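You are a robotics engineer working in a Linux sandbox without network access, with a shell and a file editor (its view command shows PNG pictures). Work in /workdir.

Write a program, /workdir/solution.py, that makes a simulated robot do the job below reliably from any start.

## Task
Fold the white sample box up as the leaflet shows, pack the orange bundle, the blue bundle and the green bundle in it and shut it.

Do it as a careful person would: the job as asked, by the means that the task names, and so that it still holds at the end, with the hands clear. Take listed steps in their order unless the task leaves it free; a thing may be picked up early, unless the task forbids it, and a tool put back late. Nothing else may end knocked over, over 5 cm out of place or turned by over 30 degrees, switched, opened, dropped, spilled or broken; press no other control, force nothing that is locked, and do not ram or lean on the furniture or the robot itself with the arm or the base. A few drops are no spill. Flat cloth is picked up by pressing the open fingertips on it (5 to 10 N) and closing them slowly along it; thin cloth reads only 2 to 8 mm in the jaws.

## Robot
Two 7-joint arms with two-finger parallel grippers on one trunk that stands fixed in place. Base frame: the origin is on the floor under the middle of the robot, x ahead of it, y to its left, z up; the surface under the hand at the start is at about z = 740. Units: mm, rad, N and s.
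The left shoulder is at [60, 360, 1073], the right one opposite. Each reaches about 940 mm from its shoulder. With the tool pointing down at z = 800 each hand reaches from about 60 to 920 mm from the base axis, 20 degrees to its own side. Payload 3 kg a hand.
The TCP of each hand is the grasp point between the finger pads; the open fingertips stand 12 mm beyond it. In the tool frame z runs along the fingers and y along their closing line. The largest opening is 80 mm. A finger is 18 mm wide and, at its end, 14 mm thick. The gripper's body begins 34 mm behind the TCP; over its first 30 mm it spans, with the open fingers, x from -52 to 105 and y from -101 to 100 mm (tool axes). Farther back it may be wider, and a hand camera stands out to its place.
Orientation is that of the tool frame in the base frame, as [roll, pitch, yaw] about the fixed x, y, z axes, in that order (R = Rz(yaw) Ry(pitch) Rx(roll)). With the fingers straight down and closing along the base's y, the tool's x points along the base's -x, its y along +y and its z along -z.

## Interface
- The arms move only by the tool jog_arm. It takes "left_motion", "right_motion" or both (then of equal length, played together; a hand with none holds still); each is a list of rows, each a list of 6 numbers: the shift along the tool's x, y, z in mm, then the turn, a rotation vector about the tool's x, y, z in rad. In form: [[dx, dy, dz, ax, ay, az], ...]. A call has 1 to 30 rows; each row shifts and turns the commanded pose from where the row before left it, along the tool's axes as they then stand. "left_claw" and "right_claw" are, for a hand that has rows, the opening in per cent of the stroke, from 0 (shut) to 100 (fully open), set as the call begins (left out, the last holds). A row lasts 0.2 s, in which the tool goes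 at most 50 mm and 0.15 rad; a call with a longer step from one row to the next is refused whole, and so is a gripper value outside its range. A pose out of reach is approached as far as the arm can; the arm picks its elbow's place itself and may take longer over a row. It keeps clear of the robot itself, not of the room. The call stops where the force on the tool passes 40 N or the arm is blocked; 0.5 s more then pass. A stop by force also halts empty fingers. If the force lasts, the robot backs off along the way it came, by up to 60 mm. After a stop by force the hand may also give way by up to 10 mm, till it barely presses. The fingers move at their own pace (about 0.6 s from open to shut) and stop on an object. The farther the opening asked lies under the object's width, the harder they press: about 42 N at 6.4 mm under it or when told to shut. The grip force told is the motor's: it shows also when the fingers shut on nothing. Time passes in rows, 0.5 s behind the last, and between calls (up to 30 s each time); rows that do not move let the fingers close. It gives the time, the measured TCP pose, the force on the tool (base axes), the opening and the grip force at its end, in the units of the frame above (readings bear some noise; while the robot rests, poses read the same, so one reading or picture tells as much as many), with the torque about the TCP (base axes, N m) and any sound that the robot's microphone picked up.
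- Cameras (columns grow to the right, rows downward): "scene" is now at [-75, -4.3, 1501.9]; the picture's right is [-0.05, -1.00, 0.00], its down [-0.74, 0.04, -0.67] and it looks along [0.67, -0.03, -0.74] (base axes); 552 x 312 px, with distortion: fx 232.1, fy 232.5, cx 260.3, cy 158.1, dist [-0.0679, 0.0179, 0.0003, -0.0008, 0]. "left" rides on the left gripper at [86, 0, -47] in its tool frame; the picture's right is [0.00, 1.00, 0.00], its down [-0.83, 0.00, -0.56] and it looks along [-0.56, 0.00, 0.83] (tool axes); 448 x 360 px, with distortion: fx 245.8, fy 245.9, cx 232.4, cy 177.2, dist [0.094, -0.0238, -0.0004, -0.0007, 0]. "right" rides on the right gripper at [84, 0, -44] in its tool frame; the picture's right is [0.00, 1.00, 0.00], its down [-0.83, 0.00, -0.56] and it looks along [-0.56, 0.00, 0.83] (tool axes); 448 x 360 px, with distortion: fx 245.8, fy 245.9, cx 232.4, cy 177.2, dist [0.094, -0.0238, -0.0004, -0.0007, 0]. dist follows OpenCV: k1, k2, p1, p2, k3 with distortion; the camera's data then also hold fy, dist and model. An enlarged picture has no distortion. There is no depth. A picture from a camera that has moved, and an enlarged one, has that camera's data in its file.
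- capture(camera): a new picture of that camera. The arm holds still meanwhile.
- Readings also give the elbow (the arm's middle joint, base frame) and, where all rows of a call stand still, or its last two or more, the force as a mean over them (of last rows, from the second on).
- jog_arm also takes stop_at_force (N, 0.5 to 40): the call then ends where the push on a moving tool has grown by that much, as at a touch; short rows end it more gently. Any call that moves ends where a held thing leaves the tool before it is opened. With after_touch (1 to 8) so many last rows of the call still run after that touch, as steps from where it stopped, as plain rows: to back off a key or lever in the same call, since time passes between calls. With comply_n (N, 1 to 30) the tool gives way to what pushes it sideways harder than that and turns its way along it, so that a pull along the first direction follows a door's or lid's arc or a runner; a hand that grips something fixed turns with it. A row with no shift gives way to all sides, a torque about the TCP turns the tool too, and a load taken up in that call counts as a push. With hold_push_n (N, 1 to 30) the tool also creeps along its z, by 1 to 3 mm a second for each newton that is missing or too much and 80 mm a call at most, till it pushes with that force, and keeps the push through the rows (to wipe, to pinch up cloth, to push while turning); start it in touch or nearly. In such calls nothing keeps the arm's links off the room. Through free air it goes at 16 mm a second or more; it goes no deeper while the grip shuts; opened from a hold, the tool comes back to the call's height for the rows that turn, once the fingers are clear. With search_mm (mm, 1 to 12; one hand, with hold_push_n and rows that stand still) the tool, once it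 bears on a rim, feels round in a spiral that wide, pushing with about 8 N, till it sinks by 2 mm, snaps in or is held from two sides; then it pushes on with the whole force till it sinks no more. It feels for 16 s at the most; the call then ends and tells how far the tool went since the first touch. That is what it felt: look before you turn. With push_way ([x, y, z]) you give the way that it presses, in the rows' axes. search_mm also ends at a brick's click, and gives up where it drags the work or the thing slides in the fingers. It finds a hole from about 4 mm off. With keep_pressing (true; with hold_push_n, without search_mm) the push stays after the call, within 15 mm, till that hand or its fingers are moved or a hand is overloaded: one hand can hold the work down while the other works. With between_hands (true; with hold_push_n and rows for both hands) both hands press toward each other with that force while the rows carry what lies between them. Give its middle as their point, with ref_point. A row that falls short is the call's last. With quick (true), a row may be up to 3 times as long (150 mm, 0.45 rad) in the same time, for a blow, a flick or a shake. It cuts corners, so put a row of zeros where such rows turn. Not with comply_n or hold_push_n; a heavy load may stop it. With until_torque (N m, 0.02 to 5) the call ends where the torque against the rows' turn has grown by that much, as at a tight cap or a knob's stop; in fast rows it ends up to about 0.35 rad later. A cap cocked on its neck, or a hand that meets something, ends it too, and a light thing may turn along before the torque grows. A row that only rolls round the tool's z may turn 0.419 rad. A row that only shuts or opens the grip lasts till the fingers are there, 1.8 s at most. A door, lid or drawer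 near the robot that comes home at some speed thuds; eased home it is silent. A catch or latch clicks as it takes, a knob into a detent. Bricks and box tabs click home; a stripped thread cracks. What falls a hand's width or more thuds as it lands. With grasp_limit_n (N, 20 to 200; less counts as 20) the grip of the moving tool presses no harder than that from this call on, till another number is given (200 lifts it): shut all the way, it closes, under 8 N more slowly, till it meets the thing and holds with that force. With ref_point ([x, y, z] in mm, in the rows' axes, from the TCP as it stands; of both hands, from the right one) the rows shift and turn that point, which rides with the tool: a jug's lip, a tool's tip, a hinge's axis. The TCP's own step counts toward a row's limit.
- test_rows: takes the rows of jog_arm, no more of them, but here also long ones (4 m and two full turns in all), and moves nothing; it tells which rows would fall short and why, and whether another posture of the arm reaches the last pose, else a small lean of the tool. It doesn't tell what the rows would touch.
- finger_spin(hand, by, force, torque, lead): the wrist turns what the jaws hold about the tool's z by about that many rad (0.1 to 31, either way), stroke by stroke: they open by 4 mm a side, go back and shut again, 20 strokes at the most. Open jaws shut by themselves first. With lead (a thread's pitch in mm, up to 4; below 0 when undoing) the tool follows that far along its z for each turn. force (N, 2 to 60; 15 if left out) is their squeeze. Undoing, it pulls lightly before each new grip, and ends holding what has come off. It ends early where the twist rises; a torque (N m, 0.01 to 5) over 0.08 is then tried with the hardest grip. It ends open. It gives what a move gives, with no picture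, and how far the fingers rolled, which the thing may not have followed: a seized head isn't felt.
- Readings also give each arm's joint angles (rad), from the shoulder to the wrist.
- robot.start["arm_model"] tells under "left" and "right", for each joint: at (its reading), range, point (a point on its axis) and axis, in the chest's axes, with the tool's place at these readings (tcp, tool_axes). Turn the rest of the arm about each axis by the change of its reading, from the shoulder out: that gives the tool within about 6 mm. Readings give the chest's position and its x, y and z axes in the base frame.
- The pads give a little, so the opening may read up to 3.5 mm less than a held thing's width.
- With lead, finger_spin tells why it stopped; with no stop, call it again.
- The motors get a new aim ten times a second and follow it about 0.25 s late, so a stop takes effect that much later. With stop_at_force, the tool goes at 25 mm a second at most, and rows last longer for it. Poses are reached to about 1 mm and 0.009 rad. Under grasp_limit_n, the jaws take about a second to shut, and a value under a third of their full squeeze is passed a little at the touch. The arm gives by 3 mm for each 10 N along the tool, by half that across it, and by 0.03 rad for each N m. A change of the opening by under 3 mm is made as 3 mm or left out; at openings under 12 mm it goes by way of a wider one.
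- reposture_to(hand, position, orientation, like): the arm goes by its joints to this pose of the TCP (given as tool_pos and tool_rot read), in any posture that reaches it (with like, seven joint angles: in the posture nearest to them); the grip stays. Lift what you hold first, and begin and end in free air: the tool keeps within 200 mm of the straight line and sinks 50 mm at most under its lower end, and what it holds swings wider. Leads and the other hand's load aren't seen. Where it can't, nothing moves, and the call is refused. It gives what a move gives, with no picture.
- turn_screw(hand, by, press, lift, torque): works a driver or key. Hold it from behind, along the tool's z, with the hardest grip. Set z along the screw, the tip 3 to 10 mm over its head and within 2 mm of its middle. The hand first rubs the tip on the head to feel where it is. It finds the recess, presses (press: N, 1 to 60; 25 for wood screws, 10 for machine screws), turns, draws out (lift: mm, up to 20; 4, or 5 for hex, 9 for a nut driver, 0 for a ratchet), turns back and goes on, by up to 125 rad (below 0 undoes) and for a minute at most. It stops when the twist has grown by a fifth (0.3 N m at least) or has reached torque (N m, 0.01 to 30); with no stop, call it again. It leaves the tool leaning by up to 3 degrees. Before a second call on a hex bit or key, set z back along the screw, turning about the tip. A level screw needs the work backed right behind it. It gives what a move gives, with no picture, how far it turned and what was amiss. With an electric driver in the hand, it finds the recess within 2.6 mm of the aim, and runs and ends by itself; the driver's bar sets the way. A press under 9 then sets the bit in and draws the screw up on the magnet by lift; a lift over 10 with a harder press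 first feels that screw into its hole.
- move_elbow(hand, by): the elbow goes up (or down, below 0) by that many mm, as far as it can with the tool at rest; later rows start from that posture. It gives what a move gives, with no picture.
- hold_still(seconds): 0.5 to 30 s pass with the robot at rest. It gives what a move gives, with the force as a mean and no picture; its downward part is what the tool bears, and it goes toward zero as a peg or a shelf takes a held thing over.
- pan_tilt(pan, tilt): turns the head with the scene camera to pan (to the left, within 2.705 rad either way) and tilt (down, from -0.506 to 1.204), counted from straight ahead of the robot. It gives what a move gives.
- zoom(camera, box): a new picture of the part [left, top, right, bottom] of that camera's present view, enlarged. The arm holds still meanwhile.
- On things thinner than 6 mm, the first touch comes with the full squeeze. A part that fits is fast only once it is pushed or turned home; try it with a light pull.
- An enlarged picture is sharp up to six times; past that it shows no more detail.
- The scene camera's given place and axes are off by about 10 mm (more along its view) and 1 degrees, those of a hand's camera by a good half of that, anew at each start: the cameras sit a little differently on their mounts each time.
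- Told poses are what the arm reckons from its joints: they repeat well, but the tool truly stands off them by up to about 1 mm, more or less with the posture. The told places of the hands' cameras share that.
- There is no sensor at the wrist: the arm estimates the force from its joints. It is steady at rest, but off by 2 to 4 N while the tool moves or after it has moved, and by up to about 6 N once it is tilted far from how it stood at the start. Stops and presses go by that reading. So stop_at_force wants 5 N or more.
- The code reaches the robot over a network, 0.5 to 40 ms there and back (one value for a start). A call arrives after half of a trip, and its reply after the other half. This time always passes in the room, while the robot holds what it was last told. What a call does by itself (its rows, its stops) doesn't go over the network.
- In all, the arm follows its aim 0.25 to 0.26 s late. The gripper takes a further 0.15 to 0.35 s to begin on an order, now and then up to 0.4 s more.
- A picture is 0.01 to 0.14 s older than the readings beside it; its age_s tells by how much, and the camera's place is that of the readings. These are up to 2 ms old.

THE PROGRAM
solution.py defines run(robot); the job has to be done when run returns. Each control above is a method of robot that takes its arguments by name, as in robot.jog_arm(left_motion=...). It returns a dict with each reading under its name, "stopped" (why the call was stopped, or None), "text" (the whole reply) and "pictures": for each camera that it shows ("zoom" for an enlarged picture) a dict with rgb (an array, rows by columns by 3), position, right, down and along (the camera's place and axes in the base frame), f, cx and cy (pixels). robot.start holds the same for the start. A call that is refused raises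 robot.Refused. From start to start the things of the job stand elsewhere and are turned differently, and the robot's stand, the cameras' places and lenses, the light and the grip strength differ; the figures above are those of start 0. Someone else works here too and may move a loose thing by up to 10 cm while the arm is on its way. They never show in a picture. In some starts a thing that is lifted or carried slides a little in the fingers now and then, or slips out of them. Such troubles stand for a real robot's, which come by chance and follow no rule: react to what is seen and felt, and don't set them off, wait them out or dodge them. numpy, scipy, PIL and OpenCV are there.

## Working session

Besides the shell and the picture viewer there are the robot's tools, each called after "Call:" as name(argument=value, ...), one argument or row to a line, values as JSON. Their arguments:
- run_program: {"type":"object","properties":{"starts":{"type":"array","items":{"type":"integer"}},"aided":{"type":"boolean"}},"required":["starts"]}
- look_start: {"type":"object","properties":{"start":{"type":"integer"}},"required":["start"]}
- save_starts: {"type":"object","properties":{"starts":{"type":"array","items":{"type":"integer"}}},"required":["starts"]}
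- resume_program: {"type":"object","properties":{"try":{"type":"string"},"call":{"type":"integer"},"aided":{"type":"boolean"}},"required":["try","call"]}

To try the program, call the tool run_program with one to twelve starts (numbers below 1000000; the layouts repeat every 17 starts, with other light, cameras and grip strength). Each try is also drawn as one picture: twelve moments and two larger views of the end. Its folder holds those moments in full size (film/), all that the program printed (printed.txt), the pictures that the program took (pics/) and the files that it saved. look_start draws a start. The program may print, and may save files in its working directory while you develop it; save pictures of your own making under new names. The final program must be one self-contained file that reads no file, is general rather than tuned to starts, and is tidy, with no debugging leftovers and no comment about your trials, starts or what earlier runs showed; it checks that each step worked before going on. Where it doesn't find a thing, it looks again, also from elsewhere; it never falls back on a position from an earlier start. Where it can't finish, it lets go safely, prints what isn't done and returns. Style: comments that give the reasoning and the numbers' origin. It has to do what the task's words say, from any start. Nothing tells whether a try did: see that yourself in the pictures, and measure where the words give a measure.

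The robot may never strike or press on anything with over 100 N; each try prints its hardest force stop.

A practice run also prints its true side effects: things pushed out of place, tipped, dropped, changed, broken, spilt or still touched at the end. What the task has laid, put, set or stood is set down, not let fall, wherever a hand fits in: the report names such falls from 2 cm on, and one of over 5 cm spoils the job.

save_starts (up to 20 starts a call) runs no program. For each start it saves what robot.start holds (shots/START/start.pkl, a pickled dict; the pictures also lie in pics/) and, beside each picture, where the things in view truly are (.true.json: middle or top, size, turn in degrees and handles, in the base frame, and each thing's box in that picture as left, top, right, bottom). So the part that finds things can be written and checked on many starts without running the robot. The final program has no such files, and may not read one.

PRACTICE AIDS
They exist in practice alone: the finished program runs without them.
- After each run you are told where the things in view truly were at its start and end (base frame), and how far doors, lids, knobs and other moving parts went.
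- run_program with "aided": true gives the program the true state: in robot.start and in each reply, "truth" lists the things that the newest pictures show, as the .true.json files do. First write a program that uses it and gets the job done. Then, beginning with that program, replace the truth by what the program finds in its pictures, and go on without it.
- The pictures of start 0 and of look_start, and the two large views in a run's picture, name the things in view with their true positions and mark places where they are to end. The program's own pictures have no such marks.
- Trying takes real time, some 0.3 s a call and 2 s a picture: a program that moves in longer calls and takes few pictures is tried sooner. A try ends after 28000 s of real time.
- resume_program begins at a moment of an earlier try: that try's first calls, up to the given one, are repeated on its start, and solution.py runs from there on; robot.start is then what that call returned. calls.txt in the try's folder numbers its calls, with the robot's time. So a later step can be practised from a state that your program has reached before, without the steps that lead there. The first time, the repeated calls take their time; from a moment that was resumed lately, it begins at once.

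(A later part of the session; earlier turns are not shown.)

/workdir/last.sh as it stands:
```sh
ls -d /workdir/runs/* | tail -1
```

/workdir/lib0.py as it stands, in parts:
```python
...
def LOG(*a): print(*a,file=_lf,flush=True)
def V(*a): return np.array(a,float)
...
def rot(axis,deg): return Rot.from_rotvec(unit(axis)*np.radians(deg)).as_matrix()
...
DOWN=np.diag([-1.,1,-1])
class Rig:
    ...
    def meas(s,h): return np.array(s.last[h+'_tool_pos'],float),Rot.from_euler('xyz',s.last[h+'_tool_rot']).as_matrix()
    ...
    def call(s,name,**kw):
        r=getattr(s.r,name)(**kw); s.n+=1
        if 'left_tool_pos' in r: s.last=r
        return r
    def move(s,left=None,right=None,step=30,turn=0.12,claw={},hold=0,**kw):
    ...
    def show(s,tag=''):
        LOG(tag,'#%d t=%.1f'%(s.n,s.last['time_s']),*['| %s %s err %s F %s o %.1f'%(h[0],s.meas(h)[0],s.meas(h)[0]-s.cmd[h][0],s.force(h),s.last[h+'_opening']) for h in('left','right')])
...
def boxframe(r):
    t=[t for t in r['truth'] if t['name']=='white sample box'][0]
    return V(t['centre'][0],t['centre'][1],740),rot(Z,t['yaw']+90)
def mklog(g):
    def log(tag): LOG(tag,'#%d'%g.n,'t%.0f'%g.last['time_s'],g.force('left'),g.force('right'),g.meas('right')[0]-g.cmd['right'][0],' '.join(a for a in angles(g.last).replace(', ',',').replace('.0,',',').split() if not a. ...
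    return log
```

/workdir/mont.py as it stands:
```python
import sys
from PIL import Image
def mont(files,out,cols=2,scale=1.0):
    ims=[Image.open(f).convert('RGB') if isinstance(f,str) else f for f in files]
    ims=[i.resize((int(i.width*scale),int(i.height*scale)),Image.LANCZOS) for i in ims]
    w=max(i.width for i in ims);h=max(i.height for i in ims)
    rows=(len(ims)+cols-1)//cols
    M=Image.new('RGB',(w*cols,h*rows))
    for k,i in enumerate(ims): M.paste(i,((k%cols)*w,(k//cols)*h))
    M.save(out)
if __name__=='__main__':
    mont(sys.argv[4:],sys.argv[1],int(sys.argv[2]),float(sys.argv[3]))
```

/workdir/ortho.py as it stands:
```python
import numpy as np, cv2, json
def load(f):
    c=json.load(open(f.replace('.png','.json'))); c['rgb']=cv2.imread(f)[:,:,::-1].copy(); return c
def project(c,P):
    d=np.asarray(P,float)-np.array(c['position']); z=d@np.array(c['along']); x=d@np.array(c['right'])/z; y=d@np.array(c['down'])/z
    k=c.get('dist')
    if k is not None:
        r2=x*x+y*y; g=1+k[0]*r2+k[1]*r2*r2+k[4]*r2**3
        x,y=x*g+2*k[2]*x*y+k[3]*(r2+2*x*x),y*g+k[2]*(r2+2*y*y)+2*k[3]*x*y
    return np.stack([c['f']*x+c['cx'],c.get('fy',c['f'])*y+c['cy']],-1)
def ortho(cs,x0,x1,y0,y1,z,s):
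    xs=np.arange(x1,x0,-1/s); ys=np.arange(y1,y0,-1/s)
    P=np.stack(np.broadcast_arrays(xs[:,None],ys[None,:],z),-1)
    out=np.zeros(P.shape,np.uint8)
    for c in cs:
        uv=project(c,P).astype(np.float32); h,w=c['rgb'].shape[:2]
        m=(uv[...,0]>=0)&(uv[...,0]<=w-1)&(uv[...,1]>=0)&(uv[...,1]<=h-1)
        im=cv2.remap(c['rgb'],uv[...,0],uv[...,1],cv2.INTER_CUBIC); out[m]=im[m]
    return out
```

Call:
run_program(
  starts=[0],
  aided=true,
)

```text
start 0: the program ran to its end; ended at 29 s after 29 calls; force stops 0; side effects: sample box is still touched; picture: runs/007_start0/film.png
truly, at the start (base frame, mm): white sample box middle [571.0, -52.0, 741.0], turned -90.0 degrees; orange bundle middle [721.0, 168.0, 748.0], turned 3.0 degrees; white sample box inside top [573.0, -52.0, 743.0], turned -90.0 degrees; blue bundle middle [612.0, -315.0, 748.0], turned 14.0 degrees; green bundle middle [671.0, 251.0, 748.0], turned 5.0 degrees; black thumb nut middle [650.0, 358.0, 747.0], turned -90.0 degrees; white sample box right front ear middle [484.0, -205.0, 741.0], turned to -0.0 degrees (shut 90.0, open 0.0); black thumb nut middle [720.0, 358.0, 747.0], turned -90.0 degrees; white sample box right side middle [571.0, -205.0, 741.0], turned to 0.0 degrees (shut 90.0, open 0.0); clamp bar middle [720.0, 415.0, 744.0], turned 0.0 degrees; scrap tray middle [540.0, 460.0, 752.0], turned -90.0 degrees; black thumb nut middle [790.0, 358.0, 747.0], turned -90.0 degrees; wire staple middle [600.0, -405.0, 757.0], turned -90.0 degrees; white sample box right back ear middle [659.0, -205.0, 741.0], turned to 0.0 degrees (shut 90.0, open 0.0); white sample box front wall middle [483.0, -52.0, 741.0], turned to -0.0 degrees (shut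 90.0, open 0.0); wire staple middle [645.0, -405.0, 757.0], turned -90.0 degrees
truly, at the end (base frame, mm): white sample box middle [573.0, -53.0, 741.0], turned -90.0 degrees; orange bundle middle [721.0, 168.0, 748.0], turned 3.0 degrees; white sample box inside top [574.0, -53.0, 743.0], turned -90.0 degrees; blue bundle middle [612.0, -315.0, 748.0], turned 14.0 degrees; green bundle middle [671.0, 251.0, 748.0], turned 5.0 degrees; white sample box right side middle [572.0, -205.0, 747.0], turned to 12.0 degrees (shut 90.0, open 0.0); white sample box left side middle [573.0, 101.0, 742.0], turned to 0.0 degrees (shut 90.0, open 0.0); white sample box right front ear middle [485.0, -205.0, 747.0], turned to 0.0 degrees (shut 90.0, open 0.0); white sample box right back ear middle [660.0, -205.0, 747.0], turned to 0.0 degrees (shut 90.0, open 0.0); white sample box left back ear middle [660.0, 100.0, 742.0], turned to 0.0 degrees (shut 90.0, open 0.0); white sample box left front ear middle [485.0, 100.0, 742.0], turned to 0.0 degrees (shut 90.0, open 0.0); white sample box back wall middle [661.0, -53.0, 741.0], turned to 0.0 degrees (shut 90.0, open 0.0); white sample box front wall middle [484.0, -53.0, 742.0], turned to -0.0 degrees (shut 90.0, open 0.0); white sample box wall top middle [454.0, -53.0, 742.0], turned to -0.0 degrees (shut 90.0, open 0.0); white sample box inner wall middle [425.0, -53.0, 742.0], turned to -0.0 degrees (shut 90.0, open 0.0); white sample box right lid wing middle [747.0, -194.0, 742.0], turned to 0.0 degrees (shut 90.0, open 0.0)
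truly, parts that move: white sample box right front ear turns from 90 (shut) to 0 (open) degrees: -0 at the start, -0 to -0 on the way, 0 at the end; white sample box right side turns from 90 (shut) to 0 (open) degrees: 0 at the start, 0 to 34.2 on the way, 12 at the end; white sample box right back ear turns from 90 (shut) to 0 (open) degrees: 0 at the start, 0 to 0 on the way, 0 at the end; white sample box front wall turns from 90 (shut) to 0 (open) degrees: -0 at the start, -0 to -0 on the way, -0 at the end; white sample box left side turns from 90 (shut) to 0 (open) degrees: 0 at the start, 0 to 0 on the way, 0 at the end; white sample box left back ear turns from 90 (shut) to 0 (open) degrees: 0 at the start, 0 to 0 on the way, 0 at the end; white sample box left front ear turns from 90 (shut) to 0 (open) degrees: -0 at the start, -0 to -0 on the way, 0 at the end; white sample box back wall turns from 90 (shut) to 0 (open) degrees: -0 at the start, -0 to -0 on the way, 0 at the end
```

```bash
cd /workdir; d=$(./last.sh); cat $d/log.txt
```

```text
press L #3 t6 [-10.9   6.   24.9] [-1.1  0.3 -0.7] [0.5 0.3 0.1] box=([572,-52,741.0],-90,0)
outer
down #6 t8 [-8.3  3.8 23.7] [-1.6  0.7  1. ] [0.4 0.2 1.1] box=([572,-53,741.0],-90,0)
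edge #7 t10 [-8.6  3.9 24. ] [-1.6 -4.8  1. ] [ 0.3 -2.3  0.5] box=([572,-53,741.0],-90,0)
arc 2 #8 t11 [-8.6  4.  24.1] [-0.3 -3.2 -2.4] [ 0.4 -2.1 -0.3] RS=1.1 box=([572,-53,741.0],-90,0)
arc 4 #9 t11 [-7.9  3.3 23.1] [-0.9 -3.  -2.3] [ 0.3 -2.3 -0.9] RS=2.6 box=([572,-53,741.0],-90,0)
arc 6 #10 t12 [-8.6  4.  24.1] [-1.  -3.8 -3. ] [ 0.5 -1.9 -0.3] RS=4.7 box=([572,-53,741.0],-90,0)
arc 8 #11 t13 [-8.5  3.9 23.9] [-0.7 -3.6 -3.5] [ 0.3 -2.2 -0.7] RS=6.5 box=([572,-53,741.0],-90,0)
arc 10 #12 t14 [-8.6  4.1 24.3] [-0.6 -4.3 -3.7] [ 0.3 -2.1 -0.8] RS=8.0 box=([572,-53,741.0],-90,0)
arc 14 #13 t15 [-8.5  4.1 24.3] [-0.4 -4.2 -4.3] [ 0.3 -2.5 -1.4] RS=11.4 box=([572,-53,741.0],-90,0)
arc 20 #14 t16 [-8.5  4.1 24.2] [-0.2 -5.3 -4. ] [ 0.2 -3.  -1.3] RS=17.2 box=([572,-53,741.0],-90,0)
arc 30 #15 t17 [-8.9  4.4 24.8] [-0.5 -7.  -1.3] [ 0.4 -3.3 -0.4] RS=27.4 box=([572,-53,741.0],-90,0)
off #16 t17 [-8.5  5.  24.3] [-0.4  2.  -0.7] [ 0.5  0.5 -0.2] RS=7.2 box=([572,-53,741.0],-90,0)
pad
down #19 t20 [-8.8  3.9 24. ] [-0.9  1.6  3.5] [ 0.4 -0.2  0.8] RS=7.2 box=([572,-53,741.0],-90,0)
edge #20 t22 [-8.8  3.8 24.1] [ 0.4 -5.1  1.6] [ 0.5 -1.9  0.7] RS=7.3 box=([572,-53,741.0],-90,0)
arc 2 #21 t22 [-8.8  4.1 24.2] [ 0.5 -5.2  1.3] [ 0.5 -1.8 -0.1] RS=7.4 box=([572,-53,741.0],-90,0)
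arc 4 #22 t23 [-8.7  4.1 24.3] [ 0.3 -4.7  0.8] [ 0.4 -1.9 -0.7] RS=9.0 box=([572,-53,741.0],-90,0)
arc 6 #23 t24 [-8.6  4.  24. ] [ 0.9 -4.2 -0.3] [ 0.2 -1.5  0.2] RS=11.7 box=([572,-53,741.0],-90,0)
arc 8 #24 t25 [-8.8  4.  24.4] [ 0.8 -4.5 -0.6] [ 0.2 -1.5 -0.3] RS=13.1 box=([572,-53,741.0],-90,0)
arc 10 #25 t25 [-9.1  4.3 24.7] [ 0.7 -4.3 -0.8] [ 0.4 -1.6 -0.1] RS=15.4 box=([572,-53,741.0],-90,0)
arc 14 #26 t26 [-8.5  3.9 24.1] [ 0.1 -3.5 -1.6] [ 0.5 -1.3 -0.1] RS=19.4 box=([572,-53,741.0],-90,0)
arc 20 #27 t27 [-8.5  4.  24. ] [ 1. -3. -2.] [ 0.3 -1.1 -0.9] RS=24.1 box=([572,-53,741.0],-90,0)
arc 30 #28 t28 [-8.5  3.9 23.9] [ 0.4 -2.1 -2. ] [ 0.2 -0.6 -0.8] RS=34.2 box=([572,-53,741.0],-90,0)
off #29 t29 [-8.   3.  23.5] [ 0.   1.8 -1.5] [0.7 0.  0.1] RS=12.0 box=([573,-53,741.0],-90,0)
```

```bash
cd /workdir; cat > exp.py <<'E'
def run(robot):
    g=Rig(robot); c,B=boxframe(robot.start); log=mklog(g)
    def P(u,v,z,R,pt=(0,0,12)): return (c+B@V(u,v,z)-(B@R)@V(*pt),B@R)
    RL=rot(Z,-90)@DOWN; RR=rot(Z,90)@DOWN
    g.move(left=P(0,100,80,RL),right=P(0,-200,80,DOWN),claw={'left':0,'right':0})
    g.move(left=P(0,100,5,RL))
    r=g.move(left=P(0,100,5,RL),hold=4,hold_push_n=25,keep_pressing=True); log('press L')
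    R,pt,push=DOWN,(0,13.5,12),4
    g.move(right=[P(0,-186,40,R,pt),P(0,-186,10,R,pt)])
    g.move(right=[P(0,-186,0,R,pt),P(0,-180+push,0,R,pt)],step=3); log('edge')
    g.move(right=[P(0,-126.3-(53.7-push)*np.cos(np.radians(a)),51*np.sin(np.radians(a)),R,pt) for a in range(2,31,2)]); log('30')
    def at(b,r=40): 
        b=np.radians(b); return P(0,-126.3-r*np.cos(b)-1.5*np.sin(b),1.5+r*np.sin(b)-1.5*np.cos(b),R,pt)
    g.move(right=P(0,-126.3-1.5,38,R,pt),step=6); log('90')
    g.move(right=P(0,-180,30,R,pt),step=6); log('released')
    g.call('hold_still',seconds=20); log('20s')
    g.move(right=P(0,-126.3-1.5,38,R,pt),step=6); log('90')
    g.call('hold_still',seconds=20); log('20s')
    g.move(right=P(0,-180,30,R,pt),step=6); log('released')
    for a in (110,120,130,140,150,165):
        arc=[at(b) for b in np.arange(90,a+1,5)]
        g.move(right=arc,step=10); log('over %d'%a)
        g.move(right=arc[::-1]+[P(0,-160,38,R,pt)],step=10); log('released')
    g.call('hold_still',seconds=30); log('30s')
    g.call('hold_still',seconds=30); log('30s')
    g.call('capture',camera='left')
E
cat lib0.py exp.py > solution.py
```

```text
(no output)
```

Call:
run_program(
  starts=[0],
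  aided=true,
)

```text
start 0: the program ran to its end; ended at 164 s after 27 calls; force stops 0; side effects: sample box is still touched; picture: runs/008_start0/film.png
truly, at the start (base frame, mm): white sample box middle [571.0, -52.0, 741.0], turned -90.0 degrees; orange bundle middle [721.0, 168.0, 748.0], turned 3.0 degrees; white sample box inside top [573.0, -52.0, 743.0], turned -90.0 degrees; blue bundle middle [612.0, -315.0, 748.0], turned 14.0 degrees; green bundle middle [671.0, 251.0, 748.0], turned 5.0 degrees; black thumb nut middle [650.0, 358.0, 747.0], turned -90.0 degrees; white sample box right front ear middle [484.0, -205.0, 741.0], turned to -0.0 degrees (shut 90.0, open 0.0); black thumb nut middle [720.0, 358.0, 747.0], turned -90.0 degrees; white sample box right side middle [571.0, -205.0, 741.0], turned to 0.0 degrees (shut 90.0, open 0.0); clamp bar middle [720.0, 415.0, 744.0], turned 0.0 degrees; scrap tray middle [540.0, 460.0, 752.0], turned -90.0 degrees; black thumb nut middle [790.0, 358.0, 747.0], turned -90.0 degrees; wire staple middle [600.0, -405.0, 757.0], turned -90.0 degrees; white sample box right back ear middle [659.0, -205.0, 741.0], turned to 0.0 degrees (shut 90.0, open 0.0); white sample box front wall middle [483.0, -52.0, 741.0], turned to -0.0 degrees (shut 90.0, open 0.0); wire staple middle [645.0, -405.0, 757.0], turned -90.0 degrees
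truly, at the end (base frame, mm): white sample box middle [574.0, -53.0, 741.0], turned -90.0 degrees; orange bundle middle [721.0, 168.0, 748.0], turned 3.0 degrees; white sample box inside top [575.0, -53.0, 743.0], turned -90.0 degrees; blue bundle middle [612.0, -315.0, 748.0], turned 14.0 degrees; green bundle middle [671.0, 251.0, 748.0], turned 5.0 degrees; white sample box right side middle [573.0, -205.0, 750.0], turned to 18.6 degrees (shut 90.0, open 0.0); white sample box left side middle [574.0, 100.0, 742.0], turned to 0.0 degrees (shut 90.0, open 0.0); white sample box right front ear middle [486.0, -204.0, 750.0], turned to -0.0 degrees (shut 90.0, open 0.0); white sample box right back ear middle [661.0, -204.0, 750.0], turned to -0.0 degrees (shut 90.0, open 0.0); white sample box left back ear middle [661.0, 100.0, 742.0], turned to 0.0 degrees (shut 90.0, open 0.0); white sample box left front ear middle [486.0, 100.0, 742.0], turned to 0.0 degrees (shut 90.0, open 0.0); white sample box back wall middle [662.0, -53.0, 741.0], turned to 0.0 degrees (shut 90.0, open 0.0); white sample box front wall middle [485.0, -53.0, 742.0], turned to 0.0 degrees (shut 90.0, open 0.0); white sample box wall top middle [455.0, -53.0, 742.0], turned to -0.0 degrees (shut 90.0, open 0.0); white sample box inner wall middle [426.0, -53.0, 742.0], turned to -0.0 degrees (shut 90.0, open 0.0); white sample box right lid wing middle [748.0, -194.0, 742.0], turned to 0.0 degrees (shut 90.0, open 0.0)
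truly, parts that move: white sample box right front ear turns from 90 (shut) to 0 (open) degrees: -0 at the start, -0 to -0 on the way, -0 at the end; white sample box right side turns from 90 (shut) to 0 (open) degrees: 0 at the start, 0 to 27.7 on the way, 18.6 at the end; white sample box right back ear turns from 90 (shut) to 0 (open) degrees: 0 at the start, 0 to 0 on the way, -0 at the end; white sample box front wall turns from 90 (shut) to 0 (open) degrees: -0 at the start, -0 to -0 on the way, 0 at the end; white sample box left side turns from 90 (shut) to 0 (open) degrees: 0 at the start, 0 to 0 on the way, 0 at the end; white sample box left back ear turns from 90 (shut) to 0 (open) degrees: 0 at the start, 0 to 0 on the way, 0 at the end; white sample box left front ear turns from 90 (shut) to 0 (open) degrees: -0 at the start, -0 to -0 on the way, 0 at the end; white sample box back wall turns from 90 (shut) to 0 (open) degrees: -0 at the start, -0 to -0 on the way, 0 at the end
```

```bash
cd /workdir; d=$(./last.sh); cat $d/log.txt
```

```text
press L #3 t6 [-9.2  6.2 24.4] [-0.7  0.2 -0.7] [ 0.   0.1 -0.2] box=([572,-52,741.0],-90,0)
edge #5 t9 [-8.5  5.8 24. ] [-1.3 -6.2  1.9] [ 0.6 -2.9  0.6] box=([572,-52,741.0],-90,0)
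30 #6 t13 [-8.4  6.1 24.1] [-0.2 -7.6 -1.1] [ 0.3 -3.6 -0.3] RS=27.7 box=([572,-52,741.0],-90,0)
90 #7 t15 [-6.6  8.4 24.4] [ 0.1 -0.6 -0.3] [-0.1  0.8  0.3] RS=18.7 box=([573,-50,741.0],-90,0)
released #8 t17 [-6.6  8.  24.3] [-0.6  1.5 -1.3] [0.1 0.  0.3] RS=18.7 box=([573,-50,741.0],-90,0)
20s #9 t38 [-4.9  5.9 23.1] [-0.7  1.4 -1.4] [0.1 0.1 0.3] RS=18.7 box=([573,-51,741.0],-90,0)
90 #10 t40 [-6.9  5.3 24.9] [0.1 0.3 0.8] [ 0.1  0.6 -0.1] RS=18.7 box=([573,-51,741.0],-90,0)
20s #11 t61 [-4.3  4.9 24.3] [0.  0.3 0.9] [ 0.1  0.3 -0.2] RS=18.7 box=([573,-52,741.0],-90,0)
released #12 t63 [-4.3  5.  24.6] [-1.6  2.8  1.2] [0.7 0.4 0. ] RS=18.7 box=([573,-52,741.0],-90,0)
over 110 #13 t66 [-4.6  4.6 25.1] [-0.4  0.7 -0.2] [0.1 0.1 0.3] RS=18.7 box=([573,-52,741.0],-90,0)
released #14 t68 [-4.1  5.1 24.3] [-1.7  1.4 -0.5] [ 0.4  0.7 -0.4] RS=18.7 box=([573,-52,741.0],-90,0)
over 120 #15 t70 [-4.4  4.5 25. ] [-1.6  1.1  0. ] [0.3 0.2 0.2] RS=18.7 box=([573,-52,741.0],-90,0)
released #16 t73 [-4.3  4.6 24.8] [-1.4  2.1  0.9] [0.  0.2 0.2] RS=18.7 box=([573,-52,741.0],-90,0)
over 130 #17 t76 [-4.   4.1 24.3] [0.  0.9 1.3] [0.1 0.2 0.2] RS=18.7 box=([573,-52,741.0],-90,0)
released #18 t79 [-3.9  4.6 24.3] [ 0.6  2.1 -1. ] [ 0.4  0.6 -0.1] RS=18.7 box=([573,-52,741.0],-90,0)
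over 140 #19 t83 [-4.   3.9 24.4] [-0.4  0.8  1.5] [0.6 0.1 0.1] RS=18.7 box=([573,-52,741.0],-90,0)
released #20 t86 [-3.8  4.1 24.1] [-1.2  1.7  0.9] [ 0.8  0.3 -0.1] RS=18.7 box=([573,-52,741.0],-90,0)
over 150 #21 t90 [-4.1  3.8 24.5] [-0.4 -1.   1.8] [ 0.6  0.5 -0.1] RS=18.7 box=([573,-52,741.0],-90,0)
released #22 t94 [-4.3  3.7 24.3] [-0.3  1.3 -0.5] [-0.3  0.3  0. ] RS=18.7 box=([573,-52,741.0],-90,0)
over 165 #23 t98 [-4.3  3.2 24.3] [-0.8 -0.5  0.5] [0.4 0.4 0.1] RS=18.7 box=([573,-52,741.0],-90,0)
released #24 t103 [-4.4  3.4 24.2] [ 0.1  2.2 -1.9] [-0.1  0.   0.1] RS=18.7 box=([573,-52,741.0],-90,0)
30s #25 t133 [-3.7  2.5 23.6] [ 0.1  2.3 -1.9] [-0.1  0.2  0.1] RS=18.6 box=([574,-53,741.0],-90,0)
30s #26 t164 [-3.4  2.2 23.4] [ 0.   2.4 -1.9] [-0.1  0.2  0.1] RS=18.6 box=([574,-53,741.0],-90,0)
```

```bash
cd /workdir; python3 - <<'E'
s=open('exp.py').read()
s=s.replace("for a in range(2,31,2)]); log('30')","for a in range(2,57,3)]); log('56')")
open('exp.py','w').write(s)
E
cat lib0.py exp.py > solution.py
```

```text
(no output)
```

Call:
run_program(
  starts=[0],
  aided=true,
)

```text
start 0: the program ran to its end; ended at 164 s after 27 calls; force stops 0; side effects: sample box is still touched; picture: runs/009_start0/film.png
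truly, at the start (base frame, mm): white sample box middle [571.0, -52.0, 741.0], turned -90.0 degrees; orange bundle middle [721.0, 168.0, 748.0], turned 3.0 degrees; white sample box inside top [573.0, -52.0, 743.0], turned -90.0 degrees; blue bundle middle [612.0, -315.0, 748.0], turned 14.0 degrees; green bundle middle [671.0, 251.0, 748.0], turned 5.0 degrees; black thumb nut middle [650.0, 358.0, 747.0], turned -90.0 degrees; white sample box right front ear middle [484.0, -205.0, 741.0], turned to -0.0 degrees (shut 90.0, open 0.0); black thumb nut middle [720.0, 358.0, 747.0], turned -90.0 degrees; white sample box right side middle [571.0, -205.0, 741.0], turned to 0.0 degrees (shut 90.0, open 0.0); clamp bar middle [720.0, 415.0, 744.0], turned 0.0 degrees; scrap tray middle [540.0, 460.0, 752.0], turned -90.0 degrees; black thumb nut middle [790.0, 358.0, 747.0], turned -90.0 degrees; wire staple middle [600.0, -405.0, 757.0], turned -90.0 degrees; white sample box right back ear middle [659.0, -205.0, 741.0], turned to 0.0 degrees (shut 90.0, open 0.0); white sample box front wall middle [483.0, -52.0, 741.0], turned to -0.0 degrees (shut 90.0, open 0.0); wire staple middle [645.0, -405.0, 757.0], turned -90.0 degrees
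truly, at the end (base frame, mm): white sample box middle [573.0, -53.0, 741.0], turned -90.0 degrees; orange bundle middle [721.0, 168.0, 748.0], turned 3.0 degrees; white sample box inside top [575.0, -53.0, 743.0], turned -90.0 degrees; blue bundle middle [612.0, -315.0, 748.0], turned 14.0 degrees; green bundle middle [671.0, 251.0, 748.0], turned 5.0 degrees; white sample box right side middle [573.0, -182.0, 768.0], turned to 84.9 degrees (shut 90.0, open 0.0); white sample box left side middle [574.0, 100.0, 742.0], turned to 0.0 degrees (shut 90.0, open 0.0); white sample box right front ear middle [489.0, -196.0, 767.0], turned to -29.6 degrees (shut 90.0, open 0.0); white sample box right back ear middle [657.0, -197.0, 767.0], turned to -29.6 degrees (shut 90.0, open 0.0); white sample box left back ear middle [661.0, 99.0, 742.0], turned to 0.0 degrees (shut 90.0, open 0.0); white sample box left front ear middle [486.0, 100.0, 742.0], turned to -0.0 degrees (shut 90.0, open 0.0); white sample box back wall middle [661.0, -54.0, 741.0], turned to 0.0 degrees (shut 90.0, open 0.0); white sample box front wall middle [485.0, -53.0, 742.0], turned to 0.0 degrees (shut 90.0, open 0.0); white sample box wall top middle [455.0, -53.0, 742.0], turned to -0.0 degrees (shut 90.0, open 0.0); white sample box inner wall middle [426.0, -53.0, 741.0], turned to -0.0 degrees (shut 90.0, open 0.0); white sample box right lid wing middle [747.0, -195.0, 742.0], turned to 0.0 degrees (shut 90.0, open 0.0)
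truly, parts that move: white sample box right front ear turns from 90 (shut) to 0 (open) degrees: -0 at the start, -39.3 to -0 on the way, -29.6 at the end; white sample box right side turns from 90 (shut) to 0 (open) degrees: 0 at the start, 0 to 150.8 on the way, 84.9 at the end; white sample box right back ear turns from 90 (shut) to 0 (open) degrees: 0 at the start, -39.2 to 0 on the way, -29.6 at the end; white sample box front wall turns from 90 (shut) to 0 (open) degrees: -0 at the start, -0 to -0 on the way, 0 at the end; white sample box left side turns from 90 (shut) to 0 (open) degrees: 0 at the start, 0 to 0 on the way, 0 at the end; white sample box left back ear turns from 90 (shut) to 0 (open) degrees: 0 at the start, 0 to 0 on the way, 0 at the end; white sample box left front ear turns from 90 (shut) to 0 (open) degrees: -0 at the start, -0 to -0 on the way, -0 at the end; white sample box back wall turns from 90 (shut) to 0 (open) degrees: -0 at the start, -0 to -0 on the way, 0 at the end
```

```bash
cd /workdir; d=$(./last.sh); cat $d/log.txt
```

```text
press L #3 t6 [-9.1  5.9 24.2] [-1.   0.1 -0.8] [ 0.4  0.1 -0.2] box=([572,-52,741.0],-90,0)
edge #5 t9 [-8.7  5.5 23.9] [-0.6 -6.5  2.3] [ 0.1 -2.8  0.3] box=([572,-52,741.0],-90,0)
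56 #6 t14 [-10.1   6.8  26.8] [-0.4 -6.8  4.8] [ 0.  -2.3  2. ] RS=55.5 box=([572,-52,741.0],-90,0)
90 #7 t15 [-8.9  5.6 24. ] [ 0.2 -2.2  2.3] [0.2 0.  0.5] RS=89.8 box=([572,-52,741.0],-90,0)
released #8 t18 [-9.   5.9 24.2] [-0.4  2.2 -0.1] [ 0.5  0.7 -0.5] RS=43.3 box=([572,-52,741.0],-90,0)
20s #9 t38 [-7.1  4.4 23.4] [-0.3  2.  -0.1] [ 0.2  0.7 -0.2] RS=43.3 box=([572,-53,741.0],-90,0)
90 #10 t40 [-6.9  3.6 24.8] [ 0.4 -2.4  1.7] [0.6 0.4 0.3] RS=91.0 box=([572,-53,741.0],-90,0)
20s #11 t61 [-6.2  3.9 24.7] [ 0.3 -2.   1.9] [0.6 0.4 0.2] RS=91.1 box=([572,-53,741.0],-90,0)
released #12 t63 [-7.2  4.  25. ] [-0.7  2.5  0.6] [0.  0.6 0.1] RS=52.7 box=([572,-53,741.0],-90,0)
over 110 #13 t66 [-7.   3.9 25.1] [ 0.3 -2.7 -1.4] [ 0.   0.  -0.8] RS=111.2 box=([572,-53,741.0],-90,0)
released #14 t68 [-7.1  4.5 25.4] [ 0.2  0.9 -0.6] [ 0.4  0.4 -0.3] RS=57.6 box=([572,-53,741.0],-90,0)
over 120 #15 t71 [-6.8  3.7 25. ] [-1.1 -2.2  0.4] [ 0.2 -0.1 -0.4] RS=121.1 box=([573,-53,741.0],-90,0)
released #16 t74 [-6.9  4.1 25.6] [-1.4  2.4  0.8] [-0.1  0.6 -0.5] RS=62.8 box=([573,-53,741.0],-90,0)
over 130 #17 t76 [-6.4  3.4 24.8] [-0.1 -3.1  1.7] [ 0.2 -0.3 -0. ] RS=130.7 box=([573,-53,741.0],-90,0)
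released #18 t80 [-6.4  3.6 24.9] [ 1.2  2.  -0.7] [ 0.1  0.3 -0.7] RS=68.5 box=([573,-53,741.0],-90,0)
over 140 #19 t83 [-6.1  3.4 24.6] [-1.6 -6.5  4.4] [ 0.  -1.8  0.9] RB=-4.6 RF=-4.6 RS=137.5 box=([573,-53,741.0],-90,0)
released #20 t86 [-6.3  4.1 25. ] [-0.3  1.7  0.6] [0.  0.6 0. ] RB=-1.1 RF=-1.0 RS=74.0 box=([573,-53,741.0],-90,0)
over 150 #21 t90 [-5.3  3.4 23.8] [ -3.4 -10.5  11.6] [ 0.4 -2.4  3. ] RB=-16.2 RF=-16.2 RS=143.0 box=([573,-53,741.0],-90,0)
released #22 t94 [-6.4  4.  25.4] [-0.4  2.2 -1.3] [ 0.   0.9 -0.9] RB=-6.4 RF=-6.4 RS=79.0 box=([573,-53,741.0],-90,0)
over 165 #23 t98 [-4.7  3.2 23.5] [ -7.8 -13.   18.7] [ 0.4 -3.1  7.6] RB=-39.2 RF=-39.3 RS=150.8 box=([573,-53,741.0],-90,0)
released #24 t103 [-5.8  3.7 24.6] [-0.1  2.9 -0.6] [ 0.   0.9 -0.2] RB=-29.6 RF=-29.7 RS=84.9 box=([573,-53,741.0],-90,0)
30s #25 t134 [-4.7  2.7 23.9] [-0.3  2.8 -0.8] [ 0.7  0.1 -0.1] RB=-29.6 RF=-29.6 RS=84.9 box=([573,-53,741.0],-90,0)
30s #26 t164 [-4.3  2.4 23.6] [-0.3  2.9 -0.7] [ 0.7  0.1 -0.1] RB=-29.6 RF=-29.6 RS=84.9 box=([573,-53,741.0],-90,0)
```

```bash
cd /workdir; ls -ld --time-style=full-iso runs/* | awk '{print $7,$9}'; ls -l --time-style=full-iso solution.py exp.py | awk '{print $7,$9}'
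```

```text
03:17:05.563502467 runs/002_start0
03:18:36.747504772 runs/003_start0
03:20:03.603506969 runs/004_start0
03:21:39.743509400 runs/005_start0
03:25:26.503515134 runs/006_start0
03:26:58.555517462 runs/007_start0
03:30:05.703522194 runs/008_start0
03:44:04.639543409 runs/009_start0
03:40:30.136553941 exp.py
03:40:30.142246691 solution.py
```

```bash
cd /workdir; cat > exp.py <<'E'
def run(robot):
    g=Rig(robot); c,B=boxframe(robot.start); log=mklog(g)
    def P(u,v,z,R,pt=(0,0,12)): return (c+B@V(u,v,z)-(B@R)@V(*pt),B@R)
    H={1:'left',-1:'right'}; RU={1:rot(Z,-90)@DOWN,-1:rot(Z,90)@DOWN}
    def mv(s,path,**k): return g.move(**{H[s]:path},**k)
    def side(s):
        R,pt,push=DOWN,(0,-s*13.5,12),4
        g.move(**{H[-s]:P(0,-s*80,80,RU[-s]),H[s]:P(0,s*186,80,R,pt)},claw={H[-s]:100,H[s]:0},step=50,turn=0.15)
        g.move(**{H[-s]:P(0,-s*80,5,RU[-s]),H[s]:P(0,s*186,8,R,pt)})
        mv(-s,g.cmd[H[-s]],hold=3,hold_push_n=25,keep_pressing=True); log('press')
        mv(s,[P(0,s*186,0,R,pt),P(0,s*(180-push),0,R,pt)],step=4)
        mv(s,[P(0,s*(126.3+(53.7-push)*np.cos(np.radians(a))),51*np.sin(np.radians(a)),R,pt) for a in (2,5,9,14,20,27,34,41,48,56)]); log('56')
        def at(b,r=40): 
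            b=np.radians(b); return P(0,s*(126.3+r*np.cos(b)+1.5*np.sin(b)),1.5+r*np.sin(b)-1.5*np.cos(b),R,pt)
        arc=[at(b) for b in (90,105,120,134)]
        mv(s,arc,step=10); log('over')
        back=arc[::-1]+[P(0,s*165,45,R,pt)]
        if s==-1:
            for t in (0.5,10,20,30):
                g.call('hold_still',seconds=t)
                mv(s,back,step=12); log('held %g'%t)
                if t<30: mv(s,arc,step=12)
        else:
            g.call('hold_still',seconds=5)
            for k in range(3):
                mv(s,back,step=12); log('flex')
                if k<2: mv(s,arc,step=12)
        h=H[-s]; g.cmd[h]=g.meas(h)
        g.move(**{h:(g.cmd[h][0]+V(0,0,80),None),H[s]:P(0,s*186,100,R,pt)}); g.show()
    side(-1); side(1)
    g.call('zoom',camera='scene',box=[200,105,340,215])
E
cat lib0.py exp.py > solution.py
```

```text
(no output)
```

Call:
run_program(
  starts=[0],
  aided=true,
)

```text
start 0: the program ran to its end; ended at 118 s after 32 calls; force stops 1, the hardest at 98 N; side effects: none; picture: runs/010_start0/film.png
truly, at the start (base frame, mm): white sample box middle [571.0, -52.0, 741.0], turned -90.0 degrees; orange bundle middle [721.0, 168.0, 748.0], turned 3.0 degrees; white sample box inside top [573.0, -52.0, 743.0], turned -90.0 degrees; blue bundle middle [612.0, -315.0, 748.0], turned 14.0 degrees; green bundle middle [671.0, 251.0, 748.0], turned 5.0 degrees; black thumb nut middle [650.0, 358.0, 747.0], turned -90.0 degrees; white sample box right front ear middle [484.0, -205.0, 741.0], turned to -0.0 degrees (shut 90.0, open 0.0); black thumb nut middle [720.0, 358.0, 747.0], turned -90.0 degrees; white sample box right side middle [571.0, -205.0, 741.0], turned to 0.0 degrees (shut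 90.0, open 0.0); clamp bar middle [720.0, 415.0, 744.0], turned 0.0 degrees; scrap tray middle [540.0, 460.0, 752.0], turned -90.0 degrees; black thumb nut middle [790.0, 358.0, 747.0], turned -90.0 degrees; wire staple middle [600.0, -405.0, 757.0], turned -90.0 degrees; white sample box right back ear middle [659.0, -205.0, 741.0], turned to 0.0 degrees (shut 90.0, open 0.0); white sample box front wall middle [483.0, -52.0, 741.0], turned to -0.0 degrees (shut 90.0, open 0.0); wire staple middle [645.0, -405.0, 757.0], turned -90.0 degrees
truly, at the end (base frame, mm): white sample box middle [573.0, -53.0, 742.0], turned -90.0 degrees; orange bundle middle [721.0, 168.0, 748.0], turned 3.0 degrees; white sample box inside top [575.0, -53.0, 743.0], turned -90.0 degrees; blue bundle middle [612.0, -315.0, 748.0], turned 14.0 degrees; green bundle middle [671.0, 251.0, 748.0], turned 5.0 degrees; white sample box right side middle [573.0, -184.0, 768.0], turned to 79.6 degrees (shut 90.0, open 0.0); white sample box left side middle [573.0, 80.0, 768.0], turned to 77.8 degrees (shut 90.0, open 0.0); white sample box right front ear middle [486.0, -184.0, 768.0], turned to -0.1 degrees (shut 90.0, open 0.0); white sample box right back ear middle [661.0, -184.0, 768.0], turned to -0.1 degrees (shut 90.0, open 0.0); white sample box left front ear middle [486.0, 79.0, 767.0], turned to 0.0 degrees (shut 90.0, open 0.0); white sample box left back ear middle [661.0, 80.0, 767.0], turned to 0.0 degrees (shut 90.0, open 0.0); white sample box front wall middle [485.0, -53.0, 742.0], turned to -0.0 degrees (shut 90.0, open 0.0); white sample box back wall middle [662.0, -52.0, 742.0], turned to 0.0 degrees (shut 90.0, open 0.0); white sample box wall top middle [455.0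, -53.0, 742.0], turned to -0.0 degrees (shut 90.0, open 0.0); white sample box inner wall middle [426.0, -53.0, 741.0], turned to -0.0 degrees (shut 90.0, open 0.0); white sample box right lid wing middle [748.0, -194.0, 742.0], turned to 0.0 degrees (shut 90.0, open 0.0)
truly, parts that move: white sample box right front ear turns from 90 (shut) to 0 (open) degrees: -0 at the start, -0.1 to -0 on the way, -0.1 at the end; white sample box right side turns from 90 (shut) to 0 (open) degrees: 0 at the start, 0 to 134.2 on the way, 79.6 at the end; white sample box right back ear turns from 90 (shut) to 0 (open) degrees: 0 at the start, -0.1 to 0 on the way, -0.1 at the end; white sample box front wall turns from 90 (shut) to 0 (open) degrees: -0 at the start, -0 to -0 on the way, -0 at the end; white sample box left side turns from 90 (shut) to 0 (open) degrees: 0 at the start, 0 to 133.4 on the way, 77.8 at the end; white sample box left back ear turns from 90 (shut) to 0 (open) degrees: 0 at the start, 0 to 0 on the way, 0 at the end; white sample box left front ear turns from 90 (shut) to 0 (open) degrees: -0 at the start, -0 to -0 on the way, 0 at the end; white sample box back wall turns from 90 (shut) to 0 (open) degrees: -0 at the start, -0 to -0 on the way, 0 at the end
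```

```bash
cd /workdir; d=$(./last.sh); cat $d/log.txt
```

```text
press #3 t5 [-10.    5.8  24.1] [-1.8  0.6 -0.2] [-0.7  0.4  0. ] box=([572,-52,741.0],-90,0)
56 #5 t9 [-7.8  5.6 23.3] [-1.6 -7.1  3.2] [-0.5 -2.1  1.9] RS=55.4 box=([572,-52,741.0],-90,0)
over #6 t11 [-8.4  5.8 24.2] [-0.9 -2.5  2.4] [-0.5 -0.1  0.6] RS=133.3 box=([572,-52,741.0],-90,0)
held 0.5 #8 t15 [-7.9  5.8 23.7] [-0.1  1.2 -0.4] [-0.8  0.5  0.2] RS=70.6 box=([572,-52,741.0],-90,0)
held 10 #11 t29 [-9.   6.4 25.5] [-0.3  1.8 -0.8] [-0.9  0.3 -0.2] RS=79.4 box=([572,-52,741.0],-90,0)
held 20 #14 t54 [-5.9  4.1 24.2] [-1.   2.2  0.6] [-0.3  0.4 -0.2] RB=-0.1 RF=-0.1 RS=79.6 box=([573,-53,741.0],-90,0)
held 30 #17 t88 [-5.2  3.8 24.4] [-2.1  1.9 -1. ] [-0.4  0.3  0.6] RB=-0.1 RF=-0.1 RS=79.7 box=([573,-53,741.0],-90,0)
 #18 t=89.5 | l [571.7  28.7 824.1] err [ -1.6   1.7 -11.1] F [-1.7  1.1 -0.4] o 80.0 | r [ 570.3 -251.2  851.5] err [-0.7  0.3 -0.5] F [0.  0.3 0.7] o 0.0
STOP stopped in row 3 (left hand): the force on the tool passed its limit at 98 N (the readings are from after the 
press #21 t95 [-1.6 -0.4  0.8] [-9.1 -3.1 24.4] [ 0.1 -0.1 -3.4] RB=-0.1 RF=-0.1 RS=79.6 box=([573,-53,741.0],-90,0)
56 #23 t99 [-1.4  7.2  5. ] [-8.  -2.7 23.5] [ 0.4  0.  -3.4] LS=54.1 RB=-0.1 RF=-0.1 RS=79.6 box=([573,-53,741.0],-90,0)
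over #24 t101 [-1.7  4.1  2.5] [-8.3 -2.9 24.2] [ 0.5  0.  -3.4] LS=133.4 RB=-0.1 RF=-0.1 RS=79.6 box=([573,-53,741.0],-90,0)
flex #26 t109 [-3.5 -0.3  1.6] [-7.4 -3.7 25.8] [ 0.7  0.1 -3.4] LS=77.1 RB=-0.1 RF=-0.1 RS=79.6 box=([573,-53,741.0],-90,0)
flex #28 t113 [-0.3 -0.3  2.1] [-6.6 -3.  24.7] [ 0.8  0.2 -3.4] LS=77.5 RB=-0.1 RF=-0.1 RS=79.6 box=([573,-53,741.0],-90,0)
flex #30 t117 [-1.7 -1.3  2. ] [-7.  -3.4 25.9] [ 0.9  0.3 -3.4] LS=77.8 RB=-0.1 RF=-0.1 RS=79.6 box=([574,-52,741.0],-90,0)
 #31 t=118.1 | l [571.9 147.8 851.3] err [ 0.9  0.3 -0.7] F [-3.7 -0.4  0.7] o 0.0 | r [ 571.1 -132.5  824.5] err [ -0.7  -0.4 -10.8] F [-1.2 -0.9 -3.2] o 80.0
```

```bash
cd /workdir
cat >> lib0.py <<'E'
H={1:'left',-1:'right'}; RU={1:rot(Z,-90)@DOWN,-1:rot(Z,90)@DOWN}
sind=lambda a:np.sin(np.radians(a)); cosd=lambda a:np.cos(np.radians(a))
class Job:
    def __init__(s,robot):
        s.g=Rig(robot); s.log=mklog(s.g); s.frame()
    def frame(s,du=0,dv=0): s.c,s.B=boxframe(s.g.last)
    def P(s,u,v,z,R,pt=(0,0,12)): return (s.c+s.B@V(u,v,z)-(s.B@R)@V(*pt),s.B@R)
    def mv(s,k,path,claw=None,**kw): return s.g.move(**{H[k]:path},claw={} if claw is None else {H[k]:claw},**kw)
    def press(s,k,n=25): s.mv(k,s.g.cmd[H[k]],hold=3,hold_push_n=n,keep_pressing=True)
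    def up(s,k,d=40):
        h=H[k]; s.g.cmd[h]=s.g.meas(h); s.mv(k,(s.g.cmd[h][0]+V(0,0,d),None),hold=1); s.g.cmd[h]=s.g.meas(h)
    def wait(s,t): s.g.call('hold_still',seconds=t)
    def snap(s): s.g.call('zoom',camera='scene',box=[205,115,325,205])
E
cat > exp.py <<'E'
def ears(j,s):
    g=j.g; P=j.P
    S=80
    def ear_pose(e,E,r=36,z=20,dz=0):
        n=V(0,-s,0); d=e*cosd(E)*X+sind(E)*n; m=e*sind(E)*X-cosd(E)*n
        p=V(e*58.5,s*(126.3+z/np.tan(np.radians(S))),z+dz)+r*d+(1.5+9*abs(m[1])+13.5*abs(m[0]))*m
        lean=np.clip((118-s*p[1])*0.4,3,18)
        return P(*p,rot(X,-s*lean)@RU[s])
    g.move(**{H[-s]:P(0,-s*25,90,RU[-s]),H[s]:ear_pose(-1,-20,dz=60)},claw={H[-s]:0,H[s]:0},step=50,turn=0.15)
    j.mv(-s,P(0,-s*25,6,RU[-s])); j.press(-s,15); j.log('press')
    for e in (-1,1):
        j.mv(s,[ear_pose(e,-20,dz=60),ear_pose(e,-20)]); 
        j.mv(s,[ear_pose(e,E) for E in range(0,91,15)]); j.log('90')
        j.mv(s,[ear_pose(e,E) for E in range(105,166,15)]); j.log('165')
        j.wait(5)
        j.mv(s,[ear_pose(e,E) for E in (150,125,100,80)]+[ear_pose(e,80,dz=60)]); j.log('off')
    j.up(-s,90)
def run(robot):
    j=Job(robot)
    ears(j,1); ears(j,-1)
    j.g.move(left=j.P(0,250,150,RU[1]),right=j.P(0,-250,150,RU[-1]),step=50); j.snap(); j.log('end')
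E
cat lib0.py exp.py > solution.py; tail -3 runs/010_start0/calls.txt
```

```text
30 117.0 s jog_arm
31 118.1 s jog_arm
32 118.2 s zoom
```

Call:
resume_program(
  try="runs/010_start0",
  call=31,
  aided=true,
)

```text
start 0: the program ran to its end; ended at 182 s after 30 calls; force stops 2, the hardest at 98 N; side effects: none; picture: runs/011_start0/film.png
truly, at the start (base frame, mm): white sample box middle [571.0, -52.0, 741.0], turned -90.0 degrees; orange bundle middle [721.0, 168.0, 748.0], turned 3.0 degrees; white sample box inside top [573.0, -52.0, 743.0], turned -90.0 degrees; blue bundle middle [612.0, -315.0, 748.0], turned 14.0 degrees; green bundle middle [671.0, 251.0, 748.0], turned 5.0 degrees; black thumb nut middle [650.0, 358.0, 747.0], turned -90.0 degrees; white sample box right front ear middle [484.0, -205.0, 741.0], turned to -0.0 degrees (shut 90.0, open 0.0); black thumb nut middle [720.0, 358.0, 747.0], turned -90.0 degrees; white sample box right side middle [571.0, -205.0, 741.0], turned to 0.0 degrees (shut 90.0, open 0.0); clamp bar middle [720.0, 415.0, 744.0], turned 0.0 degrees; scrap tray middle [540.0, 460.0, 752.0], turned -90.0 degrees; black thumb nut middle [790.0, 358.0, 747.0], turned -90.0 degrees; wire staple middle [600.0, -405.0, 757.0], turned -90.0 degrees; white sample box right back ear middle [659.0, -205.0, 741.0], turned to 0.0 degrees (shut 90.0, open 0.0); white sample box front wall middle [483.0, -52.0, 741.0], turned to -0.0 degrees (shut 90.0, open 0.0); wire staple middle [645.0, -405.0, 757.0], turned -90.0 degrees
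truly, at the end (base frame, mm): white sample box middle [608.0, -108.0, 742.0], turned -87.0 degrees; orange bundle middle [721.0, 168.0, 748.0], turned 3.0 degrees; white sample box inside top [609.0, -108.0, 743.0], turned -87.0 degrees; blue bundle middle [612.0, -315.0, 748.0], turned 14.0 degrees; green bundle middle [671.0, 251.0, 748.0], turned 5.0 degrees; white sample box right side middle [614.0, -240.0, 768.0], turned to 79.0 degrees (shut 90.0, open 0.0); white sample box right front ear middle [526.0, -244.0, 768.0], turned to -0.1 degrees (shut 90.0, open 0.0); wire staple middle [600.0, -405.0, 757.0], turned -90.0 degrees; wire staple middle [645.0, -405.0, 757.0], turned -90.0 degrees; white sample box right back ear middle [701.0, -236.0, 768.0], turned to -0.1 degrees (shut 90.0, open 0.0); wire staple middle [690.0, -405.0, 757.0], turned -90.0 degrees; white sample box left side middle [602.0, 24.0, 768.0], turned to 77.8 degrees (shut 90.0, open 0.0); white sample box left front ear middle [514.0, 17.0, 768.0], turned to 6.5 degrees (shut 90.0, open 0.0); black thumb nut middle [650.0, 358.0, 747.0], turned -90.0 degrees; white sample box left back ear middle [689.0, 27.0, 768.0], turned to 1.4 degrees (shut 90.0, open 0.0); white sample box front wall middle [519.0, -112.0, 741.0], turned to 0.0 degrees (shut 90.0, open 0.0)
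truly, parts that move: white sample box right front ear turns from 90 (shut) to 0 (open) degrees: -0 at the start, -0.1 to -0 on the way, -0.1 at the end; white sample box right side turns from 90 (shut) to 0 (open) degrees: 0 at the start, 0 to 134.2 on the way, 79 at the end; white sample box right back ear turns from 90 (shut) to 0 (open) degrees: 0 at the start, -0.1 to 0 on the way, -0.1 at the end; white sample box front wall turns from 90 (shut) to 0 (open) degrees: -0 at the start, -0 to -0 on the way, 0 at the end; white sample box left side turns from 90 (shut) to 0 (open) degrees: 0 at the start, 0 to 133.4 on the way, 77.8 at the end; white sample box left back ear turns from 90 (shut) to 0 (open) degrees: 0 at the start, 0 to 1.7 on the way, 1.4 at the end; white sample box left front ear turns from 90 (shut) to 0 (open) degrees: -0 at the start, -0 to 7.5 on the way, 6.5 at the end; white sample box back wall turns from 90 (shut) to 0 (open) degrees: -0 at the start, -0 to -0 on the way, -0 at the end
```

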